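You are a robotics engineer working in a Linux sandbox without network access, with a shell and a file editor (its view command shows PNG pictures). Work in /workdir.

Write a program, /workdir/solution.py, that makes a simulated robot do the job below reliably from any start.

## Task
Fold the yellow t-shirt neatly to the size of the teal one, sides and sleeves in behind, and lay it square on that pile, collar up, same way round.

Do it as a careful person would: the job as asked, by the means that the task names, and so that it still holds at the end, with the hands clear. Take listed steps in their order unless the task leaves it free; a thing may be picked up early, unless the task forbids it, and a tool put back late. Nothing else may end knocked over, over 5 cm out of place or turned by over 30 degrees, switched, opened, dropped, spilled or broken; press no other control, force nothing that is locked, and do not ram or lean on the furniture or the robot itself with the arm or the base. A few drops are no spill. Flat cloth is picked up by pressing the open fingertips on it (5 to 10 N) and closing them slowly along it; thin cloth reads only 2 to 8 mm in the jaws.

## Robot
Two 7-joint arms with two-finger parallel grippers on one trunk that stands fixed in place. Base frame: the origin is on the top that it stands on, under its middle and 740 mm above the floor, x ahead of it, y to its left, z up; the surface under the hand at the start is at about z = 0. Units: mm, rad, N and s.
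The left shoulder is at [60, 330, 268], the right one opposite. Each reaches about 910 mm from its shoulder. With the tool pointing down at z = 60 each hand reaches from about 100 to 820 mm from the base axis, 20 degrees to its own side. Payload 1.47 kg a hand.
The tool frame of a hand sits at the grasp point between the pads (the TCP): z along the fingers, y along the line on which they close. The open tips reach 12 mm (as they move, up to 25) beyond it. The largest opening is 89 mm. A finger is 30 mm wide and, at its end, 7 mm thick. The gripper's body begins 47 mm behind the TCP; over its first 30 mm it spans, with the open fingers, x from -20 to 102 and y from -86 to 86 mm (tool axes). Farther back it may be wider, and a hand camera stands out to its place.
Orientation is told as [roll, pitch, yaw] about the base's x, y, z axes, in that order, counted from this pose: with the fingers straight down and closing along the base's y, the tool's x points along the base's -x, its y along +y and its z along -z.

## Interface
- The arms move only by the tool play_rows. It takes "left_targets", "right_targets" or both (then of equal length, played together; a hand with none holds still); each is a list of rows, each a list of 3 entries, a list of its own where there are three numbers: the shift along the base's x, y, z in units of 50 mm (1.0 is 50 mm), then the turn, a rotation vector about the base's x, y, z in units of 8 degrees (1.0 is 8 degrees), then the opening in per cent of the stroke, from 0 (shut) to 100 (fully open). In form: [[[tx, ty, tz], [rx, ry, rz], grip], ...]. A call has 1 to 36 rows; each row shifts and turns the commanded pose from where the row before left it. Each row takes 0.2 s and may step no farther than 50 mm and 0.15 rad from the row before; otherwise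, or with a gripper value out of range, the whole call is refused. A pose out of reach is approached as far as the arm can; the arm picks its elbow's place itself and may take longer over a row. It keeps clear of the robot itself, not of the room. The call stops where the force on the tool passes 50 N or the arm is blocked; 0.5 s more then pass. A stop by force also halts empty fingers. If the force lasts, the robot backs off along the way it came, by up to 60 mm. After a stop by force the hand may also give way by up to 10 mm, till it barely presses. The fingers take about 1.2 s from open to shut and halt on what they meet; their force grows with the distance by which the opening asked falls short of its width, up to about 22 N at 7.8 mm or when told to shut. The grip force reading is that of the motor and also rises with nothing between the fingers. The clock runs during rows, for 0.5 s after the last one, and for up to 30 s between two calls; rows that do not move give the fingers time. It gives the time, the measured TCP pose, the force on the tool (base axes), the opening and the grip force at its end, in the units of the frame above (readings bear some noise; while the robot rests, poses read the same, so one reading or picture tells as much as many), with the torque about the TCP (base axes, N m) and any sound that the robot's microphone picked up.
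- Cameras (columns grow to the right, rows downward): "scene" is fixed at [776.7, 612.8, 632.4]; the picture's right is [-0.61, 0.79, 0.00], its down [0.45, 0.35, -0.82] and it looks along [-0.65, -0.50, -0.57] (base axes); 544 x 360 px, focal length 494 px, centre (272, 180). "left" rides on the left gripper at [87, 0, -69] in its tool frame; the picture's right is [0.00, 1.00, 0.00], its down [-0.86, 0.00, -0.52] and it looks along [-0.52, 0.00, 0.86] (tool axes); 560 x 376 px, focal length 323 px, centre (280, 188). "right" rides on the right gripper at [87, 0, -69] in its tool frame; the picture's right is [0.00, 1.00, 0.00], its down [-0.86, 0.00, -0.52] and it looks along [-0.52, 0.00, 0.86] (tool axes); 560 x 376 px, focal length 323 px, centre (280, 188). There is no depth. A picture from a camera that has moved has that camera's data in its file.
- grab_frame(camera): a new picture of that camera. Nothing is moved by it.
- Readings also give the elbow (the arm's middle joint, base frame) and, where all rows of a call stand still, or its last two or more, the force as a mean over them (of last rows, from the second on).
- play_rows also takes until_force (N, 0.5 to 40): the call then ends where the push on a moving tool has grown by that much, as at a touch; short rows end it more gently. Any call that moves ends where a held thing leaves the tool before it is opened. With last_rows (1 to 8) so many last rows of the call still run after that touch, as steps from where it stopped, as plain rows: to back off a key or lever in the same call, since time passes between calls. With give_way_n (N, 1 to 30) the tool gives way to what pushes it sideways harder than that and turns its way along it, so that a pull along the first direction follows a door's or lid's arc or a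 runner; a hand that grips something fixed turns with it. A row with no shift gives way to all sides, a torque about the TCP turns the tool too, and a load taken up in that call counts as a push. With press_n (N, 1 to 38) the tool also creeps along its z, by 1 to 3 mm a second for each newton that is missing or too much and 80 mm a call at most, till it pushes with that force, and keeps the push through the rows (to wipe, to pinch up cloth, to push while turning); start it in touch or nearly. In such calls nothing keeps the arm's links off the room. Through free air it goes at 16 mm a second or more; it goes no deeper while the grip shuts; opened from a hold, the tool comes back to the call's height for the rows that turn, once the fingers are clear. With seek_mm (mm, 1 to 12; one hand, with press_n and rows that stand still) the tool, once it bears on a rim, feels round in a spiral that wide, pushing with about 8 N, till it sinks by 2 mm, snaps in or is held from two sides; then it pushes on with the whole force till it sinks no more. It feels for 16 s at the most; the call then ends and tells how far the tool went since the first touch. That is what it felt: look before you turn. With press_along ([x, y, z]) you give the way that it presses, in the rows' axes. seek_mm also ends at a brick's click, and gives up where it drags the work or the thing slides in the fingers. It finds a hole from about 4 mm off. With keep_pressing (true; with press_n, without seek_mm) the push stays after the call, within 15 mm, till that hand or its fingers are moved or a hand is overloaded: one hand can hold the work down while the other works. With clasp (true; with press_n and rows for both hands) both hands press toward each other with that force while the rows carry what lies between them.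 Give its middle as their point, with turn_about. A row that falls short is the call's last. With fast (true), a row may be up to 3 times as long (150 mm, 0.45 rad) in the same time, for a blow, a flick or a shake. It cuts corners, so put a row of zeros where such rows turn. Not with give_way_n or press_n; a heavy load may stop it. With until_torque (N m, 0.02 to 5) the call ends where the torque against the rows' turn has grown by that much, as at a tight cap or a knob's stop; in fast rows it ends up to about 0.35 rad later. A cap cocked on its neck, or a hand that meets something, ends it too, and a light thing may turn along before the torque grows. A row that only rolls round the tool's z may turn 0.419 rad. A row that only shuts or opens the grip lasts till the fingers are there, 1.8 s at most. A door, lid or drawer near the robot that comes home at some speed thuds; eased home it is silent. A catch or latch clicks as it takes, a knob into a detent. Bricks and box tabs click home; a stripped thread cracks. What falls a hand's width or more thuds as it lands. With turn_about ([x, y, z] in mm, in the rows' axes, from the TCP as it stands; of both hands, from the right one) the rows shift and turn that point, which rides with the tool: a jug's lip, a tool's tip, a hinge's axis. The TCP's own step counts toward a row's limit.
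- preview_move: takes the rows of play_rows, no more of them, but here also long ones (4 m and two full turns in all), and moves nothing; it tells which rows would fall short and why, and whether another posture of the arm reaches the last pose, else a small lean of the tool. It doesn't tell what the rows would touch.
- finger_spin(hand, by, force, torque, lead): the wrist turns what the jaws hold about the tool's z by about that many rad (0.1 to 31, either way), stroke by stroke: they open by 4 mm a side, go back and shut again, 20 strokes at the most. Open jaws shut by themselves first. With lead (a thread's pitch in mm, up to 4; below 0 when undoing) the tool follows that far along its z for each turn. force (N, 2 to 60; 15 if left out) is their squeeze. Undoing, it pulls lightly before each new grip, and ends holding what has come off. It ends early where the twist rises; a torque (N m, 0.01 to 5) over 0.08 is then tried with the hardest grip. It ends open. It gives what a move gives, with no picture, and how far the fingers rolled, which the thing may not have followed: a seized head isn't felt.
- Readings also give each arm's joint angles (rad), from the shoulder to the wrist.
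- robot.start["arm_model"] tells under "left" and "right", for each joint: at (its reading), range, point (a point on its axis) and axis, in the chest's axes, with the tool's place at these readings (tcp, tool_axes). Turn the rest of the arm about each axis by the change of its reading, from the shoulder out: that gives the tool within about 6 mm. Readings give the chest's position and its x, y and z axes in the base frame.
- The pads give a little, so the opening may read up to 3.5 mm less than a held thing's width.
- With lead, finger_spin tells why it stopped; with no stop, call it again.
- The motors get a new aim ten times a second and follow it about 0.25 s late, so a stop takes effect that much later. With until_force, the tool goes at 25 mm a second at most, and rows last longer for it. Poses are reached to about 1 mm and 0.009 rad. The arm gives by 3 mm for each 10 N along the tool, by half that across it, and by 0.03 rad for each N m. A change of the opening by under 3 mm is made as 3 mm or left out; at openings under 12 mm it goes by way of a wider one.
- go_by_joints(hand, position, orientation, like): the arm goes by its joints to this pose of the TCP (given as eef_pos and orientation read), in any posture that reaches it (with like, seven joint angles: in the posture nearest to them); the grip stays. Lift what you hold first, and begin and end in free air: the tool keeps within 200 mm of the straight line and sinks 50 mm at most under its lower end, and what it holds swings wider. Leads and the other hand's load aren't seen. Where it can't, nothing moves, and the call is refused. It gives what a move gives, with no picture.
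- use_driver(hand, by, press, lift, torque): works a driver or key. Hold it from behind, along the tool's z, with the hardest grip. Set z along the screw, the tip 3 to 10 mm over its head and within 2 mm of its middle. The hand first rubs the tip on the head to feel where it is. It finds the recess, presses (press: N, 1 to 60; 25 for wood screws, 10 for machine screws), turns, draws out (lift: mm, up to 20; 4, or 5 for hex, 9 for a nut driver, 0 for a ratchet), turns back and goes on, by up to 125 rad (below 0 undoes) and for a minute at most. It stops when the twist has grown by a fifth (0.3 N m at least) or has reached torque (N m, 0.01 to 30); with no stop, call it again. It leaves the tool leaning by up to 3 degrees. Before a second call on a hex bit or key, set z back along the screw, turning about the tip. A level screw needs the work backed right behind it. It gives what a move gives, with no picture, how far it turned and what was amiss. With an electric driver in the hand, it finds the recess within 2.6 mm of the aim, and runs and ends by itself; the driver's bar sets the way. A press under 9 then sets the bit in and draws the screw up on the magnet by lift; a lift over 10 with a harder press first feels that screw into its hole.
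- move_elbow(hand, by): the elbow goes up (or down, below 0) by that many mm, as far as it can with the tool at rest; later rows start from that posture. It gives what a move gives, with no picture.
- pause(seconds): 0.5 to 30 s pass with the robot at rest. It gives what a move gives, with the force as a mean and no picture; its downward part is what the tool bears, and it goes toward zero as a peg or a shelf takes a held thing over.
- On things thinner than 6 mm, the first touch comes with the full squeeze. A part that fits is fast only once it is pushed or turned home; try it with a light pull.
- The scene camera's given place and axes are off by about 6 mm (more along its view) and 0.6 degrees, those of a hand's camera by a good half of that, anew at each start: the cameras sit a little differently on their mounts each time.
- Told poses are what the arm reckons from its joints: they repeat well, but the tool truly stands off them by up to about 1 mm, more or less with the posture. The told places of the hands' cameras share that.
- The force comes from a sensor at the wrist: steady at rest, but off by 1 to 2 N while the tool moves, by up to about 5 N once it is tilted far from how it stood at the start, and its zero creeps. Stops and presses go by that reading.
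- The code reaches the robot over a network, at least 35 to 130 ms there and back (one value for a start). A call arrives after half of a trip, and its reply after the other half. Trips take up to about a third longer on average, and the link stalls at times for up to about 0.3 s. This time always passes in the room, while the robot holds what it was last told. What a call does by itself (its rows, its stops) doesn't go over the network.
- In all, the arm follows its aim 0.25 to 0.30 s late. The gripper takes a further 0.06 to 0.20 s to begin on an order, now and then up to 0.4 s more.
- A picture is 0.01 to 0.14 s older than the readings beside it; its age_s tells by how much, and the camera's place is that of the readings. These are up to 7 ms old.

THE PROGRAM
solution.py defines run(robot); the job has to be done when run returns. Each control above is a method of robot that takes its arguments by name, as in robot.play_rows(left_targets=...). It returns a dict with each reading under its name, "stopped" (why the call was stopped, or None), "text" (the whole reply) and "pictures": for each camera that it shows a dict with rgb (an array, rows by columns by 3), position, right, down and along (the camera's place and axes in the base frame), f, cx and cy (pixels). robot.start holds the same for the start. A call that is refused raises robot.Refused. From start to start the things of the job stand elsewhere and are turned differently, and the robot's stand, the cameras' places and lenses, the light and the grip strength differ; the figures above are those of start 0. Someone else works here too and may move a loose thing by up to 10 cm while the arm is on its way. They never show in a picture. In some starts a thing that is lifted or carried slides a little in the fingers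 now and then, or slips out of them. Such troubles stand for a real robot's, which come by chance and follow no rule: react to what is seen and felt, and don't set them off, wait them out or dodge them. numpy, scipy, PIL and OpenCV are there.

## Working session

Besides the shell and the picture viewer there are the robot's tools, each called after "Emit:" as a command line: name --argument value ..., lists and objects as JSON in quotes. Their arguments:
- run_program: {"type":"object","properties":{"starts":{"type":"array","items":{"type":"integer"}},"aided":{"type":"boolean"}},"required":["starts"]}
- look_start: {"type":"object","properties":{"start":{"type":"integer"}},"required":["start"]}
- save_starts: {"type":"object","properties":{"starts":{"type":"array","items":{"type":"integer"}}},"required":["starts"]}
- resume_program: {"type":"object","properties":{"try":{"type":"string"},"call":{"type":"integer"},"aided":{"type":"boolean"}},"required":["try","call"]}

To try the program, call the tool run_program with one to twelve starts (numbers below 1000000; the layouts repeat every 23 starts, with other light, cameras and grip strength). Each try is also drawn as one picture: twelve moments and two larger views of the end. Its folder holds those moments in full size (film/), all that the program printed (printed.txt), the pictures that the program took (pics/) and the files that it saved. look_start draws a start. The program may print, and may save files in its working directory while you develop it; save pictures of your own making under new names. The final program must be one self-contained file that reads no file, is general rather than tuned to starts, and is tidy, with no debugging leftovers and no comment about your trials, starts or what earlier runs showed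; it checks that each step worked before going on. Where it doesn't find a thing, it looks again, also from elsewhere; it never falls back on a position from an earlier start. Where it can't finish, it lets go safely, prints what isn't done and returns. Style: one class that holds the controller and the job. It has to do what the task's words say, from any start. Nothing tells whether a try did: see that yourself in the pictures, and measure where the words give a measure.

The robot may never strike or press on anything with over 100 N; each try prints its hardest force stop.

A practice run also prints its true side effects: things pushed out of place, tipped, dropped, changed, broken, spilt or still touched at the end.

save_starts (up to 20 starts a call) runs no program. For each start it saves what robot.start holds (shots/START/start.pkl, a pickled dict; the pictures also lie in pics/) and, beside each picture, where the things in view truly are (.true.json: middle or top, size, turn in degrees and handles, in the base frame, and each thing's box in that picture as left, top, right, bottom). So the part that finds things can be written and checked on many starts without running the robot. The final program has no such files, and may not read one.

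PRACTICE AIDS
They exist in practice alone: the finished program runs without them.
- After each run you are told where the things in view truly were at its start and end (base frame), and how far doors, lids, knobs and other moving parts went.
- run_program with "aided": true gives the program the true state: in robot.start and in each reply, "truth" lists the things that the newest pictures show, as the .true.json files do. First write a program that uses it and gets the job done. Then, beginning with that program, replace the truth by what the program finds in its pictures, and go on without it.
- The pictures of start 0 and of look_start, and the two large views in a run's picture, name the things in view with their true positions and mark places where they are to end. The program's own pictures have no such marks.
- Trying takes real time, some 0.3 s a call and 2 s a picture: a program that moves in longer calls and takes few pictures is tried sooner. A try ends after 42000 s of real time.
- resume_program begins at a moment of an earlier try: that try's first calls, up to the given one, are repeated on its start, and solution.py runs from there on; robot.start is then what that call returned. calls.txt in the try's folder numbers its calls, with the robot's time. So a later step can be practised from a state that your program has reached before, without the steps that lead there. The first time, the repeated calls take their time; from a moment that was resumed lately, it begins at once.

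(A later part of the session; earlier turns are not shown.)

```bash
cd /workdir && wc -l main.py && sed -n 1,420p main.py
```

```text
1468 main.py
"""Spread the yellow t-shirt, fold it to the size of the teal one and lay it on that pile.

Places and directions on the table are complex numbers, x + iy in mm.  Places on the shirt are
u + iv: u across from its middle, v down from its collar.  A Frame maps the one to the other.
"""
import contextlib
import itertools
from collections import namedtuple

import cv2
import numpy as np
from scipy.ndimage import distance_transform_edt
from scipy.spatial import cKDTree
from scipy.spatial.transform import Rotation

HANDS = ("left", "right")
OTHER = {"left": "right", "right": "left"}
SIDE = {"left": 1, "right": -1}
DOWN = np.diag([-1.0, 1.0, -1.0])
STROKE = 89.0
TIP = 24.0
TIP_BY_GAP = (22, 44, 62, 89), (24.5, 23.3, 20.0, 12.0)
FINGER = 7.0
HOVER = 75.0
PILE_TOP = 42.0
PILE_RIM = 10 + 14j
POSTURE = [-0.87, -0.58, 0.0, 2.29, 0.0, 1.43, 0.0]

CELL = 2.0
CORNER = -200 - 900j
GRID = CORNER + CELL * (np.arange(640)[:, None] + 1j * np.arange(1000))

COLLAR, SHOULDER, SLEEVE, CUFF, ARMPIT, HEM = 49 + 0j, 140 + 44j, 248 + 112j, 204 + 196j, 160 + 186j, 158 + 437j
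HALF = np.array([10j, COLLAR, 55 + 12j, SHOULDER, SLEEVE, CUFF, ARMPIT, HEM])
PATTERN = np.r_[HALF, -HALF[:0:-1].conj()]

# One half of the table area that the shirt brushes over when it is laid down behind two hands.
DIAGONAL_DRAPE = np.array([250 + 20j, 170 - 310j])
SLEEVE_DRAPE = np.array([240 + 20j, 240 - 60j, 170 - 90j, 170 - 330j])
SIDE_DRAPE = np.array([190 + 20j, 220 - 300j, 170 - 400j])
HEM_DRAPE = np.array([160 + 20j, 160 - 225j, 215 - 225j, 225 - 360j, 130 - 422j])

Pose = namedtuple("Pose", "at height yaw lean gap", defaults=(None, None, None, None, None))
Grasp = namedtuple("Grasp", "edge out depth gap")
Plan = namedtuple("Plan", "grasps level flight carry")
Lay = namedtuple("Lay", "cost grasps frame side span drape swap", defaults=[False])
View = namedtuple("View", "seen cloth ink teal rim")
Top = namedtuple("Top", "frame size rim printed")


class Hitch(Exception):
    """A step did not work out."""


class Frame(namedtuple("Frame", "origin turn")):
    def world(self, w):
        return self.origin + self.turn * w

    def local(self, z):
        return (z - self.origin) / self.turn

    def pick(self, index):
        return Frame(self.origin[index], self.turn[index])

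    def off(self, other):
        """How far this frame is from another, counting a radian as 150 mm."""
        return np.abs(self.origin - other.origin) + 150 * np.abs(self.turn - other.turn)

    def advanced(self, shift, angle):
        """This frame after a steady motion, given in its own axes."""
        return Frame(self.world(shift * np.exp(0.5j * angle) * np.sinc(angle / 2 / np.pi)), self.turn * np.exp(1j * angle))

    def motion_to(self, goal):
        angle = np.angle(goal.turn / self.turn)
        return self.local(goal.origin) * np.exp(-0.5j * angle) / np.sinc(angle / 2 / np.pi), angle


def unit(z):
    return z / np.maximum(np.abs(z), 1e-9)


def along(z, direction):
    return (z * np.conj(direction)).real


def across(z, direction):
    return (z * np.conj(direction)).imag


def flank(w, side):
    return side * np.real(w) + 1j * np.imag(w)


def xy(z):
    return np.stack([np.real(z), np.imag(z)], -1)


def nearest(angle, to, period=2 * np.pi):
    return to + (angle - to + period / 2) % period - period / 2


def short(margin, wanted=0.0):
    return np.maximum(wanted - margin, 0.0)


def pinch_cost(margin):
    return short(margin, 12) + 0.1 * short(margin, 70)


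def best_few(cost, frames, count):
    """Indices of the cheapest frames that differ clearly from one another."""
    cost, found = cost.copy(), []
    for _ in range(count):
        found.append(cost.argmin())
        cost[frames.off(frames.pick(found[-1])) < 80] = np.inf
    return found


def off_segment(z, a, b):
    return np.abs(a + (b - a) * np.clip(((z - a) / (b - a + 1e-9)).real, 0, 1) - z)


def trace(polygon, step):
    """Evenly spaced points round a closed polygon."""
    loop = np.r_[polygon, polygon[:1]]
    length = np.r_[0, np.cumsum(np.abs(np.diff(loop)))]
    return np.interp(np.arange(0, length[-1] - step / 2, step), length, loop)


def cells(z):
    k = (np.asarray(z) - CORNER) / CELL
    return (np.rint(k.real).astype(int).clip(0, GRID.shape[0] - 1),
            np.rint(k.imag).astype(int).clip(0, GRID.shape[1] - 1))


def paint(polygon):
    rows, columns = cells(polygon)
    return cv2.fillPoly(np.zeros(GRID.shape, np.uint8), [np.c_[columns, rows].astype(np.int32)], 1) > 0


def morph(mask, operation, size):
    disc = cv2.getStructuringElement(cv2.MORPH_ELLIPSE, (int(size / CELL) | 1,) * 2)
    return cv2.morphologyEx(mask.astype(np.uint8), operation, disc) > 0


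def outline(mask):
    """The anticlockwise rim of the largest patch in a map, or None."""
    contours = cv2.findContours(mask.astype(np.uint8), cv2.RETR_EXTERNAL, cv2.CHAIN_APPROX_NONE)[0]
    contour = max(contours, key=cv2.contourArea, default=None)
    if contour is None or cv2.contourArea(contour) * CELL ** 2 < 900:
        return None
    rim = GRID[contour[:, 0, 1], contour[:, 0, 0]]
    rim = (np.roll(rim, 1) + rim + np.roll(rim, -1)) / 3
    return trace(rim if across(np.roll(rim, -1), rim).sum() > 0 else rim[::-1], 4.0)


def corners(rim, reach=7, least=0.6):
    """Place, outward direction and sharpness of the convex corners of a rim."""
    ahead, behind = unit(np.roll(rim, -reach) - rim), unit(rim - np.roll(rim, reach))
    bend = np.angle(ahead * behind.conj())
    peak = np.max([np.roll(bend, k) for k in range(-reach, reach + 1)], axis=0)
    return [(rim[k], unit(behind[k] - ahead[k]), bend[k]) for k in np.nonzero((bend == peak) & (bend > least))[0]]


def register(rim, shape, frame, limits=(30, 20, 14, 10, 8, 8)):
    """Move a frame so that the polygon lies on the rim; gives the frame and the rim points that agree."""
    points = trace(shape, 4.0)
    tangents, tree = unit(np.roll(points, -1) - np.roll(points, 1)), cKDTree(xy(points))
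    heading = unit(np.roll(rim, -3) - np.roll(rim, 3))
    for limit in limits:
        w = frame.local(rim)
        distance, k = tree.query(xy(w))
        agree = (distance < limit) & (along(heading / frame.turn, tangents[k]) > 0.9)
        if agree.sum() < 10:
            break
        w, k = w[agree], k[agree]
        middle, normal = w.mean(), 1j * tangents[k]
        system = np.c_[normal.real, normal.imag, along(1j * (w - middle), normal) / 100]
        step = np.linalg.solve(system.T @ system + np.eye(3), system.T @ along(w - points[k], normal))
        twist = np.exp(1j * step[2] / 100)
        frame = Frame(frame.world(middle * (1 - twist) + step[0] + 1j * step[1]), frame.turn * twist)
    return frame, agree


class ShirtFolder:
    PRESS = 7.0
    SIDE_GRASP = (20.0, 34.0)
    HEM_GRASP = (24.0, 40.0)
    PACKET_GRASP = (45.0, 62.0)
    PACKET_WIPE = 0.7
    CORNER_GRASP = (34.0, 50.0)
    ARC = 0.33
    ALLOW = 3.0
    HALF_ALLOW = 6.0
    HALF_ARC = 0.3
    TILT = 0.12
    INSET = 24.0
    SWING = 1.5
    GYRATION = 140.0
    SLIDE_PRESS = 18.0
    PUSH_LEAN = 0.08
    PUSH_HEIGHT = -7.0
    PACKET_TRUST = 5.0
    PEEL = 110.0
    DRAG = 15.0
    DROP = 22.0
    PARITY = 40.0
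    MISFIT = 45.0
    FLAW = 22.0
    REFOLDS = 2
    STEPS = 30
    SPIN = True

    def __init__(self, robot):
        self.robot = robot
        self.state = robot.start
        self.base = {h: complex(*robot.start["arm_model"][h]["point"][0][:2]) for h in HANDS}
        self.gap = {h: STROKE for h in HANDS}
        self.holding = set()
        self.edges = []
        self.pile = None
        self.home = None
        self.touched = False
        self.stacked = False
        self.seat = None
        self.neat = False
        self.size = None
        self.view = None
        self.spot = None
        self.ends = []
        self.draws = 0
        self.lays = 0
        self.swaps = 0
        self.restarts = 0
        self.attempts = []
        self.retry = 0
        self.refolds = 0
        self.unfit = []
        self.frame = None
        self.folds = []

    # ------------------------------------------------------------------ moving

    def bearing(self, hand, at):
        return np.angle(at - self.base[hand])

    def tool(self, hand):
        """Measured place and rotation of the tool frame."""
        turn = Rotation.from_euler("xyz", self.state[hand + "_orientation"]).as_matrix() @ DOWN
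        return np.array(self.state[hand + "_eef_pos"], float), turn

    def pose(self, hand):
        """Measured pose: the fingertips' place, the side the camera is on and the way the fingers lean."""
        place, turn = self.tool(hand)
        tip = place + TIP * turn[:, 2]
        at = complex(*tip[:2])
        lean = unit(complex(*turn[:2, 2])) * np.arccos(np.clip(-turn[2, 2], -1, 1))
        upright = Rotation.from_rotvec([-lean.imag, lean.real, 0]).apply(turn[:, 0])
        wound = self.bearing(hand, at) + SIDE[hand] * self.state[hand + "_joint angles"][6]
        return Pose(at, tip[2], nearest(np.arctan2(upright[1], upright[0]), wound), lean, self.gap[hand])

    @staticmethod
    def tool_at(pose):
        turn = Rotation.from_rotvec([pose.lean.imag, -pose.lean.real, 0]) * Rotation.from_euler("z", pose.yaw + np.pi)
        turn = turn.as_matrix() @ DOWN
        return np.r_[xy(pose.at), pose.height] - TIP * turn[:, 2], turn

    def stretch_lean(self, hand, at, height):
        """The least lean of the fingers away from the arm's base with which the arm reaches a place."""
        lean = np.radians(np.arange(71))
        out = abs(at - self.base[hand]) - 271 * np.sin(lean) - 76 * np.cos(lean)
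        wrist = np.hypot(out, height - 268 + 271 * np.cos(lean) - 76 * np.sin(lean))
        return lean[np.argmin(wrist.clip(615))] * unit(at - self.base[hand])

    def complete(self, hand, path):
        """Fill what the poses of a path leave open from the pose before; the lean comes from the reach."""
        poses = [self.pose(hand)]
        for pose in path:
            lean = pose.lean
            pose = Pose(*(old if new is None else new for new, old in zip(pose, poses[-1])))
            if lean is None:
                pose = pose._replace(lean=self.stretch_lean(hand, pose.at, pose.height))
            poses.append(pose)
        return poses

    def rows(self, paths, step, turn, dwell=0):
        """Rows for play_rows that take the hands along paths of equally many poses."""
        poses = {h: self.complete(h, path) for h, path in paths.items()}
        rows = {h: [] for h in paths}
        last = {h: self.tool(h) for h in paths}
        for k in range(len(next(iter(paths.values())))):
            legs = {h: (poses[h][k], poses[h][k + 1]) for h in paths}
            count = int(max(max(np.hypot(abs(b.at - a.at), b.height - a.height) / step,
                                (abs(b.yaw - a.yaw) + abs(b.lean - a.lean)) / turn) for a, b in legs.values())) + 1
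            for (h, (a, b)), share in itertools.product(legs.items(), np.arange(1, count + 1) / count):
                place, rotation = self.tool_at(Pose(*(p + (q - p) * share for p, q in zip(a, b))))
                spin = Rotation.from_matrix(rotation @ last[h][1].T).as_rotvec(degrees=True)
                rows[h].append([((place - last[h][0]) / 50).tolist(), (spin / 8).tolist(), float(b.gap / STROKE * 100)])
                last[h] = place, rotation
        return {h: r + [[[0, 0, 0], [0, 0, 0], r[-1][2]]] * dwell for h, r in rows.items()}

    def play(self, rows, **options):
        """Run rows, in as many calls as it takes; False if cloth that merely clung to empty fingers ended them early."""
        for k in range(0, len(next(iter(rows.values()))), 36):
            part = {h: r[k:k + 36] for h, r in rows.items()}
            self.state = self.robot.play_rows(**{h + "_targets": r for h, r in part.items()}, **options)
            self.gap.update({h: r[-1][2] * STROKE / 100 for h, r in part.items()})
            if self.state["stopped"]:
                if "until_force" in options:
                    break
                if self.holding or "left the tool" not in self.state["stopped"]:
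                    raise Hitch(self.state["stopped"])
                return False
        return True

    def move(self, paths, step=45.0, dwell=0, **options):
        """Follow the paths; checks that the hands arrived and still hold what they held."""
        poses = {h: self.complete(h, path) for h, path in paths.items()}
        self.touched |= any(self.off_pile(pose.at) < 200 for hand in self.holding & set(poses) for pose in poses[hand])
        if not self.play(self.rows(paths, step, 0.135, dwell), **options):
            track = np.array([[(*xy(p.at), p.height) for p in path] for path in poses.values()])
            now = np.array([[(*xy(p.at), p.height)] for p in map(self.pose, poses)])
            legs, done = np.diff(track, axis=1), now - track[:, :-1]
            detour = np.linalg.norm(done, axis=2) + np.linalg.norm(legs - done, axis=2) - np.linalg.norm(legs, axis=2)
            return self.move({h: path[detour.sum(axis=0).argmin() + 1:] for h, path in poses.items()}, step, dwell, **options)
        for hand in self.holding:
            if self.gap[hand] == 0 and self.state[hand + "_gripper_width"] < 0.7:
                raise Hitch(f"the cloth slipped from the {hand} hand")
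        for hand, path in poses.items():
            now = self.pose(hand)
            if not options and np.hypot(abs(now.at - path[-1].at), now.height - path[-1].height) > 30:
                raise Hitch(f"the {hand} hand fell short")

    def feasible(self, paths):
        rows = self.rows(paths, 400.0, 1.0)
        try:
            reply = self.robot.preview_move(**{h + "_targets": r[:36] for h, r in rows.items()})
        except self.robot.Refused:
            return True
        return "fall short" not in reply["text"]

    def swing(self, hand, start, end, heights):
        """Poses at the given heights on the way from one place to another, round the arm's base and the mast."""
        base, poses = self.base[hand], []
        for k, height in enumerate(heights):
            share = (k + 1) / (len(heights) + 1)
            radius = np.interp(share, (0, 1), (abs(start - base), abs(end - base)))
            angle = np.interp(share, (0, 1), (self.bearing(hand, start), self.bearing(hand, end)))
            at = base + max(radius, 250) * np.exp(1j * angle)
            poses.append(Pose(max(at.real, min(170, 340 - 1.2 * abs(at.imag))) + 1j * at.imag, height))
        return poses

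    def raised(self, hand, height, shift=0j):
        """The pose of a hand at another height, leaning no less than the reach demands."""
        now = self.pose(hand)
        return Pose(now.at + shift, height, lean=max(now.lean, self.stretch_lean(hand, now.at + shift, height), key=abs))

    def flight(self, hand, goal):
        """Poses that take a hand to a goal, well above the table."""
        now, goal = self.pose(hand), self.complete(hand, [goal])[-1]
        path, shares = [self.raised(hand, max(now.height, HOVER + 25))], np.array([1, 2]) / 3
        heights = np.maximum(now.height + (goal.height - now.height) * shares, HOVER + 45)
        for share, pose in zip(shares, self.swing(hand, now.at, goal.at, heights)):
            lean = max(now.lean + (goal.lean - now.lean) * share, self.stretch_lean(hand, *pose[:2]), key=abs)
            path.append(pose._replace(yaw=now.yaw + (goal.yaw - now.yaw) * share, lean=lean, gap=goal.gap))
        return path + [goal]

    def rest(self, hand):
        angle = SIDE[hand] * np.radians(50)
        return Pose(self.base[hand] + 310 * np.exp(1j * angle), 300.0, angle, 0j, STROKE)

    def approach(self, goals, then=None):
        """Flight paths to the goals if they, and the paths to follow, can be run; an idle hand makes way."""
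        paths = {h: self.flight(h, goal) + (then[h] if then else []) for h, goal in goals.items()}
        idle = [h for h in HANDS if h not in goals and h not in self.holding]
        for hand in idle:
            paths[hand] = self.flight(hand, self.rest(hand)) + [Pose()] * (len(paths[OTHER[hand]]) - 4)
        return {h: path[:4] for h, path in paths.items()} if self.feasible(paths) else None

    def fly(self, goals):
        paths = self.approach(goals)
        if paths is None and not self.holding:
            self.park()
            paths = self.approach(goals)
        if paths is None:
            raise Hitch("no clear way for the arms")
        self.move(paths)

    def park(self):
        """Take both hands out of the way and the arms into their usual posture."""
        for hands in (HANDS, HANDS[:1], HANDS[1:]):
            low = {h: [self.raised(h, HOVER + 50)] for h in hands if self.pose(h).height < HOVER}
            try:
                if low:
                    self.move(low)
            except Hitch:
                for hand in low:
                    self.raise_elbow(hand)
        for hands in (HANDS, HANDS[:1], HANDS[1:], HANDS[:1]):
            paths = {h: self.flight(h, self.rest(h)) for h in hands if not self.resting(h)}
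            if paths and self.feasible(paths):
                with contextlib.suppress(Hitch):
                    self.move(paths)
        for hand in sorted(HANDS, key=lambda h: abs(self.pose(h).at - self.base[h])):
            if not self.resting(hand) or np.abs(np.subtract(self.state[hand + "_joint angles"], POSTURE)).max() > 0.3:
                place, turn = self.tool_at(self.rest(hand))
                with contextlib.suppress(self.robot.Refused):
                    self.state = self.robot.go_by_joints(hand=hand, position=place.tolist(), like=POSTURE,
                                                         orientation=Rotation.from_matrix(turn @ DOWN).as_euler("xyz").tolist())

    def raise_elbow(self, hand):
        if abs(self.state[hand + "_joint angles"][2]) > 0.4:
            with contextlib.suppress(self.robot.Refused):
                self.state = self.robot.move_elbow(hand=hand, by=300)

    def resting(self, hand):
        return abs(self.pose(hand).at - self.rest(hand).at) < 20

    # ------------------------------------------------------------------ seeing
```

```bash
cd /workdir && sed -n 420,900p main.py
```

```text
    def picture(self, hand, level=0.0):
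        """Maps of one camera's colours on the plane at a height, and of where they are valid."""
        shot = self.robot.grab_frame(camera=hand)["pictures"][hand]
        rgb = np.asarray(shot["rgb"], np.float32)
        rays = np.dstack([GRID.real, GRID.imag, np.full(GRID.shape, level)]) - shot["position"]
        depth = np.maximum(rays @ shot["along"], 1.0)
        columns = (shot["cx"] - 0.5 + shot["f"] * (rays @ shot["right"]) / depth).astype(np.float32)
        rows = (shot["cy"] - 0.5 + shot["f"] * (rays @ shot["down"]) / depth).astype(np.float32)
        free = np.ones(rgb.shape[:2], np.float32)
        if self.gap[hand] < STROKE - 5:
            free[212:] = 0
        finger = np.array([[0, 376], [30, 340], [100, 232], [160, 232], [182, 310], [155, 376]])
        cv2.fillPoly(free, [finger, finger * [-1, 1] + [rgb.shape[1], 0]], 0)
        return cv2.remap(rgb, columns, rows, cv2.INTER_LINEAR) + 4, cv2.remap(free, columns, rows, cv2.INTER_LINEAR) > 0.99

    def interpret(self, pictures):
        """Sort the colours of pictures into yellow cloth, its print and the teal shirt."""
        votes, count = np.zeros((3,) + GRID.shape), 0
        for rgb, valid in pictures:
            red, green, blue = np.log(cv2.GaussianBlur(rgb, (0, 0), 0.7)).transpose(2, 0, 1)
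            warmth, yellowness = red - green, green - blue - 0.7 * (red - green)
            wood = valid & (warmth > 0.05) & (yellowness < 0.55)
            level = np.clip(np.median(yellowness[wood]), 0.15, 0.4) if wood.any() else 0.28
            lit = np.maximum(red, green) > np.log(45)
            yellow = (yellowness > level + 0.33) & (warmth > 0.03) & (red > np.log(28))
            ink = lit & (((warmth > 0.62) & (yellowness < 0.3)) | (green - blue < 0.24))
            votes += np.stack([yellow, ink, (warmth < -0.3) & (green > np.log(30))]) * valid
            count = count + valid
        yellow, ink, teal = votes > 0.49 * np.maximum(count, 1)
        yellow = morph(yellow & (self.on_table(GRID) > -12), cv2.MORPH_OPEN, 6)
        ink &= morph(yellow, cv2.MORPH_CLOSE, 64)
        rim = outline(morph(yellow | ink, cv2.MORPH_CLOSE, 10))
        cloth = np.zeros(GRID.shape, bool) if rim is None else paint(rim)
        return View(count > 0, cloth, ink & cloth, teal & ~cloth, rim)

    def lookout(self, hand, at, height, back=40.0):
        """A pose, so far back towards the arm's base, from which the camera sees a place above the fingers."""
        base, out = self.base[hand], unit(at - self.base[hand])
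        spot = base + np.clip(abs(at - base) - back, 260, 640) * out
        spot = max(spot.real, min(200, 400 - 1.2 * abs(spot.imag))) + 1j * spot.imag
        sight = at - spot - 42 * out
        lean = np.radians(22) * out + unit(sight) * np.arctan2(abs(sight), height + 120)
        lean += out * short(along(lean, out), abs(self.stretch_lean(hand, spot, height)))
        return Pose(spot, height, self.bearing(hand, at), lean, STROKE)

    def nearer_hand(self, at):
        return min(HANDS, key=lambda h: abs(abs(at - self.base[h]) - 400))

    def look(self, at, level=3.0, height=500.0):
        """Map the shirt round a place, from further poses for as long as part of it is out of sight."""
        hand, pictures = self.nearer_hand(at), []
        for attempt in range(4):
            self.fly({hand: self.lookout(hand, at, height)})
            pictures.append(self.picture(hand, level))
            view = self.view = self.interpret(pictures)
            if view.rim is None:
                break
            hidden = morph(view.cloth, cv2.MORPH_DILATE, 16) & ~view.seen
            if not hidden.any():
                break
            at = GRID[hidden].mean() + 70j * unit(at - self.base[hand]) * (attempt - 1) * (attempt > 0)
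        return view

    def survey(self):
        """Look over the whole table for its edges and the shirt; gives the middle of what shows of the pile."""
        pictures = []
        for spot, lean in ((340 + 200j, 31), (310 + 560j, 35), (570 + 200j, 40)):
            spots = {"left": spot, "right": spot.conjugate()}
            self.fly({h: Pose(at, 480.0, self.bearing(h, at), np.radians(lean) * unit(at - self.base[h]), STROKE)
                      for h, at in spots.items()})
            pictures += [self.picture(h) for h in HANDS]
        self.edges = []
        self.find_edges(pictures, [self.interpret([p]) for p in pictures])
        view = self.interpret(pictures)
        if view.rim is None:
            raise Hitch("the shirt is not to be seen")
        self.spot, teal = view.rim.mean(), outline(view.teal & (self.on_table(GRID) > 0))
        return self.spot if teal is None or self.stacked else teal.mean()

    def find_edges(self, pictures, views):
        """The table's edges are the long straight lines where the brightness falls away from the robot."""
        places, falls = [], []
        for (rgb, valid), view in zip(pictures, views):
            light = cv2.GaussianBlur(cv2.medianBlur(np.log(rgb[::2, ::2, 0]), 5), (0, 0), 1)
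            fall = -(np.gradient(light, axis=0) + 1j * np.gradient(light, axis=1))
            bare = morph(valid, cv2.MORPH_ERODE, 36) & ~morph(view.cloth | view.teal, cv2.MORPH_DILATE, 70)
            keep = bare[::2, ::2] & (np.abs(fall) > 0.02)
            places.append(GRID[::2, ::2][keep])
            falls.append(unit(fall[keep]) * np.minimum(np.abs(fall[keep]) / 0.05, 1))
        places, falls = np.concatenate(places), np.concatenate(falls)

        def strongest(normal):
            distance, vote = along(places, normal), along(falls, normal)
            keep = (np.abs(vote) > 0.96 * np.abs(falls)) & (distance > 250) & (self.on_table(places) > -20)
            votes = np.convolve(np.bincount((distance[keep] / 4).astype(int), vote[keep], 400), np.ones(3), "same")
            return votes.max(), normal, 4.0 * votes.argmax() + 2

        _, normal, distance = max((strongest(np.exp(1j * a)) for a in np.radians(np.arange(-120, 121))), key=lambda e: e[0])
        self.edges.append((normal, distance))
        for side in (1j, -1j, -1):
            votes, side_normal, side_distance = strongest(normal * side)
            if votes > 150:
                self.edges.append((side_normal, side_distance))

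    def top_shirt(self, at):
        """Frame, size and outline of the top shirt of the pile, or None; its middle is at 0, its collar towards -v."""
        hand = self.nearer_hand(at)
        for back in (40, 100, -20):
            self.fly({hand: self.lookout(hand, at, 330.0, back)})
            view = self.interpret([self.picture(hand, PILE_TOP + (12 if self.stacked else -4))])
            plain = view.cloth & ~view.ink if self.stacked else view.teal & (self.on_table(GRID) > -20)
            rim = outline(morph(plain, cv2.MORPH_CLOSE, 12))
            if rim is None:
                continue
            hull = cv2.convexHull(xy(rim).astype(np.float32))
            top, at = paint(hull[:, 0] @ [1, 1j]), rim.mean()
            printed = GRID[morph(top, cv2.MORPH_ERODE, 24) & ~plain & ~(view.cloth & ~view.ink)]
            middle, size, angle = cv2.minAreaRect(hull)
            if (morph(top, cv2.MORPH_DILATE, 12) & ~view.seen).any() or min(size) < 150 or not len(printed):
                continue
            middle, turn = complex(*middle), np.exp(1j * np.radians(angle))
            quarter = max(range(4), key=lambda k: ((printed.mean() - middle) / (turn * 1j ** k)).imag)
            return Top(Frame(middle, turn * 1j ** quarter), complex(*(size[::-1] if quarter % 2 else size)), rim, printed)
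        return None

    def measure_pile(self, at):
        """Measure the pile near a place; False if it does not show whole there."""
        top = self.top_shirt(at)
        if top is None or self.pile and not self.stacked and abs(top.size + PILE_RIM - self.size) > 16:
            return False
        if self.pile is None:
            self.home, self.size = top.frame, top.size + PILE_RIM
        self.pile = top.frame.advanced(*self.seat) if self.stacked else top.frame
        return True

    def find_pile(self):
        """Measure the pile where it should be, or else wherever it is; False if the shirt covers part of it."""
        if self.pile and self.measure_pile(self.pile.origin):
            return True
        at = self.survey()
        if self.measure_pile(at):
            return True
        if self.pile is None or self.stacked:
            raise Hitch("the pile cannot be measured")
        if self.off_pile(at) > 0:
            self.pile = self.pile._replace(origin=at)
        return False

    def track_pile(self):
        """Find the pile; if someone else has moved it, its place has moved with it."""
        before = self.pile
        if self.find_pile():
            if before and not self.touched and self.pile.off(before) > 15:
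                self.home = Frame(self.home.origin + self.pile.origin - before.origin, self.home.turn * self.pile.turn / before.turn)
            self.touched = False

    def recognise(self, ends):
        """Score and frame of the best fit of the pattern: to all the cloth, or to what lies behind the ends let go last."""
        view = self.view
        if ends:
            line = unit(ends[1] - ends[0])
            line *= np.sign(across(GRID[view.cloth].mean() - ends[0], line))
        inner = GRID[paint(500 + PATTERN)][::37] - 500
        inner = inner[np.abs(inner.real) < 150]
        rim = view.rim[self.on_table(view.rim) > 6]
        best = (-np.inf, None)
        for (place, out, _), (corner, bisector, _) in itertools.product(corners(view.rim), corners(trace(PATTERN, 4.0), least=1.1)):
            frame, agree = register(rim, PATTERN, Frame(place - out / bisector * corner, out / bisector))
            spots = frame.world(inner)
            missing = (self.on_table(spots) > 6) & ~view.cloth[cells(spots)]
            score = agree.sum() - missing.sum()
            if ends:
                score = max(score, agree[across(rim - ends[0], line) > 25].sum() - missing[across(spots - ends[0], line) > 50].sum())
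            if 4.0 * score > best[0]:
                best = (4.0 * score, frame)
        return best

    # ------------------------------------------------------------------ room and reach

    def on_table(self, z):
        return np.min([distance - along(z, normal) for normal, distance in self.edges] or [np.abs(z) * 0 + 999], axis=0)

    def off_pile(self, z):
        w = self.pile.local(z)
        x, y = np.abs(w.real) - self.size.real / 2, np.abs(w.imag) - self.size.imag / 2
        return np.hypot(np.maximum(x, 0), np.maximum(y, 0)) + np.minimum(np.maximum(x, y), 0) - 8

    def off_feet(self, z):
        return np.min([np.abs(z - 10) - 55] + [np.abs(z - base) - 65 for base in self.base.values()], axis=0)

    def clear(self, z):
        return np.minimum(self.off_pile(z), self.off_feet(z))

    def brushing(self, frame, half):
        """How far cloth would reach into the pile if it covered a symmetric polygon."""
        rim = trace(np.r_[half, -half[::-1].conj()], 50.0)
        return short(np.min([self.off_pile(frame.world(w)) for w in np.r_[rim, (rim[::4] + rim.mean()) / 2]], axis=0), 10)

    def reach(self, hand, z, far=740.0):
        radius = np.abs(z - self.base[hand])
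        return np.min([radius - 205, far - radius, np.abs(z) - 130, np.abs(z - self.base[OTHER[hand]]) - 230,
                       np.real(z) - np.minimum(110, 180 - 1.2 * SIDE[hand] * np.imag(z))], axis=0)

    def pinchable(self, hand, z):
        return np.min([self.reach(hand, z), self.on_table(z) - 22, self.clear(z) - 18], axis=0)

    def apart(self, left, right):
        """By how much the arms clear each other with their hands at these places."""
        a, b = self.base["left"], self.base["right"]
        gap = np.minimum(off_segment(left, b, right), off_segment(right, a, left))
        crossed = (across(b - a, left - a) * across(right - a, left - a) < 0) & \
                  (across(a - b, right - b) * across(left - b, right - b) < 0)
        return np.where(crossed, -gap, gap) - 125

    def by_both(self, left, right):
        return np.min([self.pinchable("left", left), self.pinchable("right", right), self.apart(left, right)], axis=0)

    def by_either(self, *places):
        return np.max([np.min([self.pinchable(h, z) for z in places], axis=0) for h in HANDS], axis=0)

    def by_pair(self, *stages):
        """Margin of the better way to give two hands the pairs of places, one pair after the other."""
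        return np.maximum(np.min([self.by_both(a, b) for a, b in stages], axis=0),
                          np.min([self.by_both(b, a) for a, b in stages], axis=0))

    @staticmethod
    def placements(step=15, side=450):
        x, y, angle = np.meshgrid(np.arange(60, 750, step), np.arange(-side, side + 1, step), np.radians(np.arange(0, 360, 10)))
        return Frame((x + 1j * y).ravel(), np.exp(1j * angle.ravel()))

    # ------------------------------------------------------------------ handling cloth

    def yaws(self, hand, path, closings, slack):
        """Yaws along a path that close the jaws along the given lines, or within slack of them, the best first."""
        bearings = np.array([self.bearing(hand, pose.at) for pose in path])
        chain = [np.angle(1j * closings[0])]
        for closing in closings[1:]:
            chain.append(nearest(np.angle(1j * closing), chain[-1], np.pi))
        twists = sorted((np.array(chain) + k * np.pi - bearings for k in range(-2, 3)), key=lambda t: np.abs(t).max())
        limit = 3.0 - min(slack, 1) / 2
        return [bearings + np.r_[t[0], np.clip(t[1:], -limit, limit)] for t in twists if abs(t[0]) < 3.0 and np.abs(t).max() < 3.0 + slack]

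    def hands_clear(self, left, right):
        """Whether the arms, the grippers and their cameras keep off each other in two poses."""
        parts, radii = np.array([0, 80, 40j, -40j]), np.array([52, 30, 26, 26])
        a, b = (pose.at + np.exp(1j * pose.yaw) * parts for pose in (left, right))
        return (np.abs(a[:, None] - b) > radii[:, None] + radii + 8).all() and self.apart(left.at, right.at) > -50

    @staticmethod
    def jaw(grasp):
        """Where the fingers meet when they have pinched up the cloth."""
        return grasp.edge - grasp.out * (grasp.depth - FINGER)

    def footing(self, grasp):
        """The height of what the fingers press on for a grasp, or None if they would hit the pile's edge."""
        inner, outer = (self.off_pile(grasp.edge + grasp.out * (reach - grasp.depth + np.array([15j, -15j])))
                        for reach in (-FINGER / 2, grasp.gap + 1.5 * FINGER))
        return PILE_TOP if inner.max() < -14 else 0.0 if min(inner.min(), outer.min()) > 2 else None

    def plan_take(self, grasps, carry, closings, slack=0.0, tilt=0.0):
        """The flight to some grasps and the carry that is to follow, with yaws that the arms can run, or None."""
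        level, *others = {self.footing(grasp) for grasp in grasps.values()}
        if level is None or others:
            return None
        paths = {h: [Pose(g.edge + g.out * (g.gap / 2 + FINGER / 2 - g.depth), level, lean=-g.out * tilt if tilt else None, gap=g.gap)] + carry.get(h, [])
                 for h, g in grasps.items()}
        for choice in itertools.product(*(self.yaws(h, paths[h], [g.out] + closings.get(h, []), slack) for h, g in grasps.items())):
            turned = {h: [p._replace(yaw=y) for p, y in zip(paths[h], yaws)] for h, yaws in zip(grasps, choice)}
            if len(grasps) == 2 and not all(self.hands_clear(*poses) for poses in zip(*turned.values())):
                continue
            flight = self.approach({h: path[0]._replace(height=level + HOVER) for h, path in turned.items()}, turned)
            if flight:
                return Plan(grasps, level, flight, {h: [p._replace(gap=0.0) for p in path[1:]] for h, path in turned.items()})
        return None

    def take(self, plan, thickness, trust):
        """Fly to the grasps, correct them from close by as far as that can be trusted, and pinch; gives the corrections."""
        grasps, level, flight, _ = plan
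        self.move(flight)
        errors = {h: self.sight(h, grasps[h].edge, level + thickness / 2) for h in grasps}
        errors = {h: unit(error) * min(abs(error), trust) for h, error in errors.items()}
        self.move({h: [flight[h][-1]._replace(at=flight[h][-1].at + errors[h], height=level + thickness + rest) for rest in (25, 12, 4, 0)]
                   for h in grasps})
        self.pinch(grasps)
        return errors

    def sight(self, hand, spot, level):
        """From close by, how far the edge of the cloth lies from where the map has it."""
        close = self.interpret([self.picture(hand, level)])
        row, column = cells(spot)
        maps = [np.pad((2 * view.cloth - 1.0) * view.seen, size)[row:row + 2 * size + 1, column:column + 2 * size + 1]
                for view, size in ((close, 38), (self.view, 25))]
        match = cv2.matchTemplate(*(m.astype(np.float32) for m in maps), cv2.TM_CCORR)
        area = cv2.matchTemplate(*(np.abs(m).astype(np.float32) for m in maps), cv2.TM_CCORR)
        shifts = CELL * (np.arange(-13, 14)[:, None] + 1j * np.arange(-13, 14))
        match = match / np.maximum(area, 500) - 0.002 * np.abs(shifts)
        if match.max() < 0.55:
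            raise Hitch("the shirt is not where it was")
        return shifts.flat[match.argmax()]

    def press(self, hands, force):
        """Lower the fingertips until they bear on what is under them."""
        for _ in range(6):
            self.play({h: [[[0, 0, 0], [0, 0, 0], float(self.gap[h] / STROKE * 100)]] * 4 for h in hands}, press_n=force)
            if min(self.state[h + "_contact_force"][2] for h in hands) > force / 2:
                return
        raise Hitch("the fingers found nothing to press on")

    def pinch(self, grasps):
        """Press the open tips on the table and sweep the outer finger up to the inner one."""
        for _ in range(3):
            self.press(grasps, self.PRESS)
            rows, count = {}, int(max(self.gap[h] for h in grasps) / 8) + 1
            for hand, grasp in grasps.items():
                gaps = np.linspace(self.gap[hand], 0, count + 1)
                sweep = max(gaps[0] - FINGER, 0) / 2 / count
                rises = np.diff(np.interp(gaps, *TIP_BY_GAP)) - sweep * short(along(self.pose(hand).lean, grasp.out))
                rows[hand] = [[(np.r_[xy(-grasp.out * sweep), rise] / 50).tolist(), [0, 0, 0], float(gap / STROKE * 100)]
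                              for gap, rise in zip(gaps[1:], rises)] + [[[0, 0, 0], [0, 0, 0], 0]] * 2
            try:
                self.play(rows, press_n=self.PRESS)
            except Hitch:
                self.gap.update({h: self.state[h + "_gripper_width"] for h in grasps})
                continue
            self.holding |= set(grasps)
            if min(self.state[h + "_gripper_width"] for h in grasps) > 0.7:
                return
            break
        raise Hitch("the fingers caught no cloth")

    def release(self, tabs):
        """Open the jaws and stroke each pinched-up tab flat, the way and length given."""
        self.holding -= set(tabs)
        self.move({h: [Pose(lean=self.pose(h).lean, gap=30.0)] for h in tabs}, dwell=1)
        self.move({h: [self.raised(h, self.pose(h).height + rise, tab) for rise in (3, HOVER)] for h, tab in tabs.items()}, step=30.0)

    def let_go(self):
        """Lay down whatever still hangs from a hand, open the jaws and raise the hands."""
        held = [h for h in self.holding if self.state[h + "_gripper_width"] > 0.7 and self.pose(h).height > 70]
        self.holding = set(held[:1])
        free = [h for h in HANDS if h not in self.holding]
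        with contextlib.suppress(Hitch):
            self.move({h: [Pose(lean=self.pose(h).lean, gap=45.0)] for h in free}, dwell=2)
            for hand in held[:1]:
                self.move({OTHER[hand]: self.flight(OTHER[hand], self.rest(OTHER[hand]))})
                self.draw_out(hand)
        self.holding = set()
        with contextlib.suppress(Hitch):
            self.move({h: [Pose(lean=self.pose(h).lean, gap=45.0)] for h in HANDS}, dwell=2)
            self.park()

    # ------------------------------------------------------------------ spreading

    def tip_grasp(self, tip):
        inner = GRID[self.view.cloth & (np.abs(GRID - tip) < 45)].mean()
        return Grasp(tip, unit(tip - inner), *self.CORNER_GRASP)

    def tips(self):
        """Grasps at the tips of the cloth, those that stand out most first."""
        middle = GRID[self.view.cloth].mean()
        found = sorted(corners(self.view.rim, least=0.4), key=lambda c: -abs(c[0] - middle) - 30 * c[2])
        return [self.tip_grasp(place) for place, _, _ in found]

    def lanes(self, hand):
        """The best few strips of table along which a hand can draw out the shirt, each as start and end."""
        lanes = self.placements()
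        keep = self.pinchable(hand, lanes.world(270)) > -30
        lanes = Frame(lanes.origin[keep], lanes.turn[keep])
        start, end = lanes.world(-270), lanes.world(270)
        cost = 2 * short(self.reach(hand, start, 700), 20) + 2 * short(self.reach(hand, lanes.origin), 20)
        cost += 2 * pinch_cost(self.pinchable(hand, end)) + 0.02 * np.abs(lanes.origin - 400)
        for length in (300, 400, 500):
            tail = lanes.world(270 - length)
            cost += pinch_cost(self.by_pair((end, tail)) if length > 450 else self.by_either(tail))
            cost += 0.5 * (short(self.on_table(tail), 110) + short(self.clear(tail), 100))
        cost += 0.5 * (short(self.on_table(start), 60) + short(self.clear(lanes.world(110)), 60))
        cost += 2 * self.brushing(Frame(end, -1j * lanes.turn), np.array([30, 95 - 300j, 95 - 560j]))
        return [(start[k], end[k]) for k in best_few(cost, lanes, 4)]

    def draw_out(self, hand, grasp=None):
        """Let the shirt hang from one hand and draw it out on the table; False if the arm cannot."""
        now = self.pose(hand)
        at = self.jaw(grasp) if grasp else now.at
        for start, end in self.lanes(hand):
            lift = at + 0.3 * (self.spot - at) if self.reach(hand, at + 0.3 * (self.spot - at)) > 0 else at
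            path = [Pose(at, max(now.height * (not grasp), 200.0)), Pose(lift, 520.0)] + self.swing(hand, lift, start, (590.0, 590.0))
            path += [Pose(start, 590.0), Pose(start, 520.0), Pose(end + 0.15 * (start - end), 70.0), Pose(end, 10.0)]
            if grasp:
                closings = [grasp.out * unit((p.at - self.base[hand]) / (at - self.base[hand])) for p in path]
                plan = self.plan_take({hand: grasp}, {hand: path}, {hand: closings}, slack=9.0)
                if plan is None:
                    continue
                self.take(plan, 20.0, 8.0)
                path = plan.carry[hand]
            else:
                twist = np.clip(now.yaw - self.bearing(hand, at), -2.5, 2.5)
                path = [p._replace(yaw=self.bearing(hand, p.at) + twist) for p in path]
                if not self.feasible({hand: path}):
                    continue
            self.move({hand: path[:5]}, dwell=2)
            self.move({hand: path[5:]})
            self.ends, self.spot = [end], end + 0.45 * (start - end)
            self.release({hand: 20 * unit(end - start)})
            return True
        return False

    def open_out(self, wanted):
        """Draw the shirt out by the first of the wanted grasps, or else of its tips, that a hand can get."""
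        options = [(g, h) for g in wanted + self.tips() for h in sorted(HANDS, key=lambda h: -self.pinchable(h, g.edge))]
        options.sort(key=lambda o: short(self.pinchable(o[1], o[0].edge), -10) // 15)
        if not any(self.plan_take({hand: grasp}, {}, {}) and self.draw_out(hand, grasp) for grasp, hand in options[:12]):
            raise Hitch("no tip of the shirt is in reach")

    def triangle_cost(self, lay):
        """How badly a shirt laid out by a hem corner and a sleeve would lie for the next grasp."""
        cost = 0
        for side in (1, -1):
            tip, end = lay.world(side * 110 - 285j), lay.world(-side * 235)
            cost += pinch_cost(self.by_pair((tip, end))) + short(self.on_table(tip), 45) + 0.5 * short(self.clear(lay.world(side * 190 - 150j)), 10)
        return cost

    def hem_cost(self, lay):
        """How badly a shirt laid out by its sleeves would lie for taking its hem."""
        a, b = lay.world(160 - 325j), lay.world(-160 - 325j)
        return 2 * pinch_cost(self.by_pair((a, b)) - 10) + sum(0.5 * short(self.clear(lay.world(w)), 10) for w in (-160j, 160 - 160j, -160 - 160j, -325j))

    def abreast_cost(self, left, right, slack=0.0):
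        """How badly two hands would stand close beside each other, with their cameras turned outwards."""
        yaw = np.angle((left - right) / 1j)
        twists = (np.pi / 2 + SIDE[h] * (yaw - self.bearing(h, z)) for h, z in zip(HANDS, (left, right)))
        return sum(200 * short(2.8 + slack - twist) for twist in twists) + 2 * short(self.apart(left, right), 5)

    def folding_cost(self, shirt):
        """How badly a flat shirt would lie for folding."""
        rim = [shirt.world(w) for w in trace(PATTERN, 60.0)]
        cost = sum(0.5 * short(self.clear(z), 8) + 0.15 * short(self.on_table(z), 8) for z in rim)
        for side in (1, -1):
            stages = [[shirt.world(flank(w, side)) for w in pair] for pair in ((215 + 120j, 145 + 403j), (-10 + 120j, 50 + 403j))]
            cost += 1.5 * pinch_cost(self.by_pair(*stages))
        line = shirt.turn * np.sign(shirt.turn.imag + 1e-6)
        for v, slack, margin in ((HEM.imag - 15, 0.0, self.pinchable), (230, 0.0, self.reach), (45, 0.2, self.reach)):
            left, right = (shirt.world(1j * v) + SIDE[h] * 74 * line for h in HANDS)
            cost += self.abreast_cost(left, right, slack) + sum(2 * short(margin(h, z), 12) for h, z in zip(HANDS, (left, right)))
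        cost += sum(60 * (shirt.off(frame) < 40) for frame in self.unfit)
        return cost + self.PARITY * short(1.5 - np.abs(np.angle(-shirt.turn / self.home.turn)))

    def plan_lay(self, grasps, span, drape, cost_of, sides=(1, -1)):
        """The best few ways to lay down the shirt when it hangs from two grasps.

        A lay's frame has the held ends at -span/2 and span/2 and the cloth at negative v; the left
        hand is at side * span/2.
        """
        plans, everywhere, length = [], self.placements(), -drape[-1].imag
        now = [self.jaw(grasps[h]) for h in HANDS]
        for side in sides:
            left, right = (everywhere.world(s * span / 2) for s in (side, -side))
            keep = np.nonzero(self.by_both(left, right) > -45)[0]
            lay, left, right = Frame(everywhere.origin[keep], everywhere.turn[keep]), left[keep], right[keep]
            cost = 3 * pinch_cost(self.by_both(left, right)) + cost_of(lay) + 0.02 * np.abs(lay.world(-0.5j * length) - 400)
            cost += 3 * self.brushing(lay, drape) + 0.4 * self.brushing(lay, drape[-2:] - 60j)
            left, right = (z - 1j * lay.turn * (length + 20) for z in (left, right))
            cost += 2 * (short(self.reach("left", left, 790)) + short(self.reach("right", right, 790)))
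            cost += sum(short(self.apart(*self.between(now, (left, right), share)), 50) for share in (0.35, 0.7, 1))
            cost += 4 * np.abs(np.angle((left - right) / (now[0] - now[1]))) + short(self.by_both(*now), 5)
            plans += [Lay(cost[k], grasps, Frame(lay.origin[k], lay.turn[k]), side, span, drape) for k in best_few(cost, lay, 3)]
        return sorted(plans, key=lambda plan: plan.cost)

    @staticmethod
    def between(start, end, share):
        """A pair of places part of the way from one pair to another."""
        middle = (sum(start) + (sum(end) - sum(start)) * share) / 2
        a, b = (start[0] - start[1]) / 1j, (end[0] - end[1]) / 1j
        half = (np.abs(a) + (np.abs(b) - np.abs(a)) * share) * 0.5j * np.exp(1j * (np.angle(a) + (np.angle(b) - np.angle(a)) * share))
        return middle + half, middle - half

    def lay_out(self, lay, spare=0.0):
        """Lift the shirt by two places, pull the spare length out of it and lay it down; False if the arms cannot."""
        _, grasps, frame, side, span, drape, _ = lay
        way, line, length = 1j * frame.turn, side * frame.turn, -drape[-1].imag
        ends = frame.origin + line * (span - spare) / 2 * np.array([1, -1])
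```

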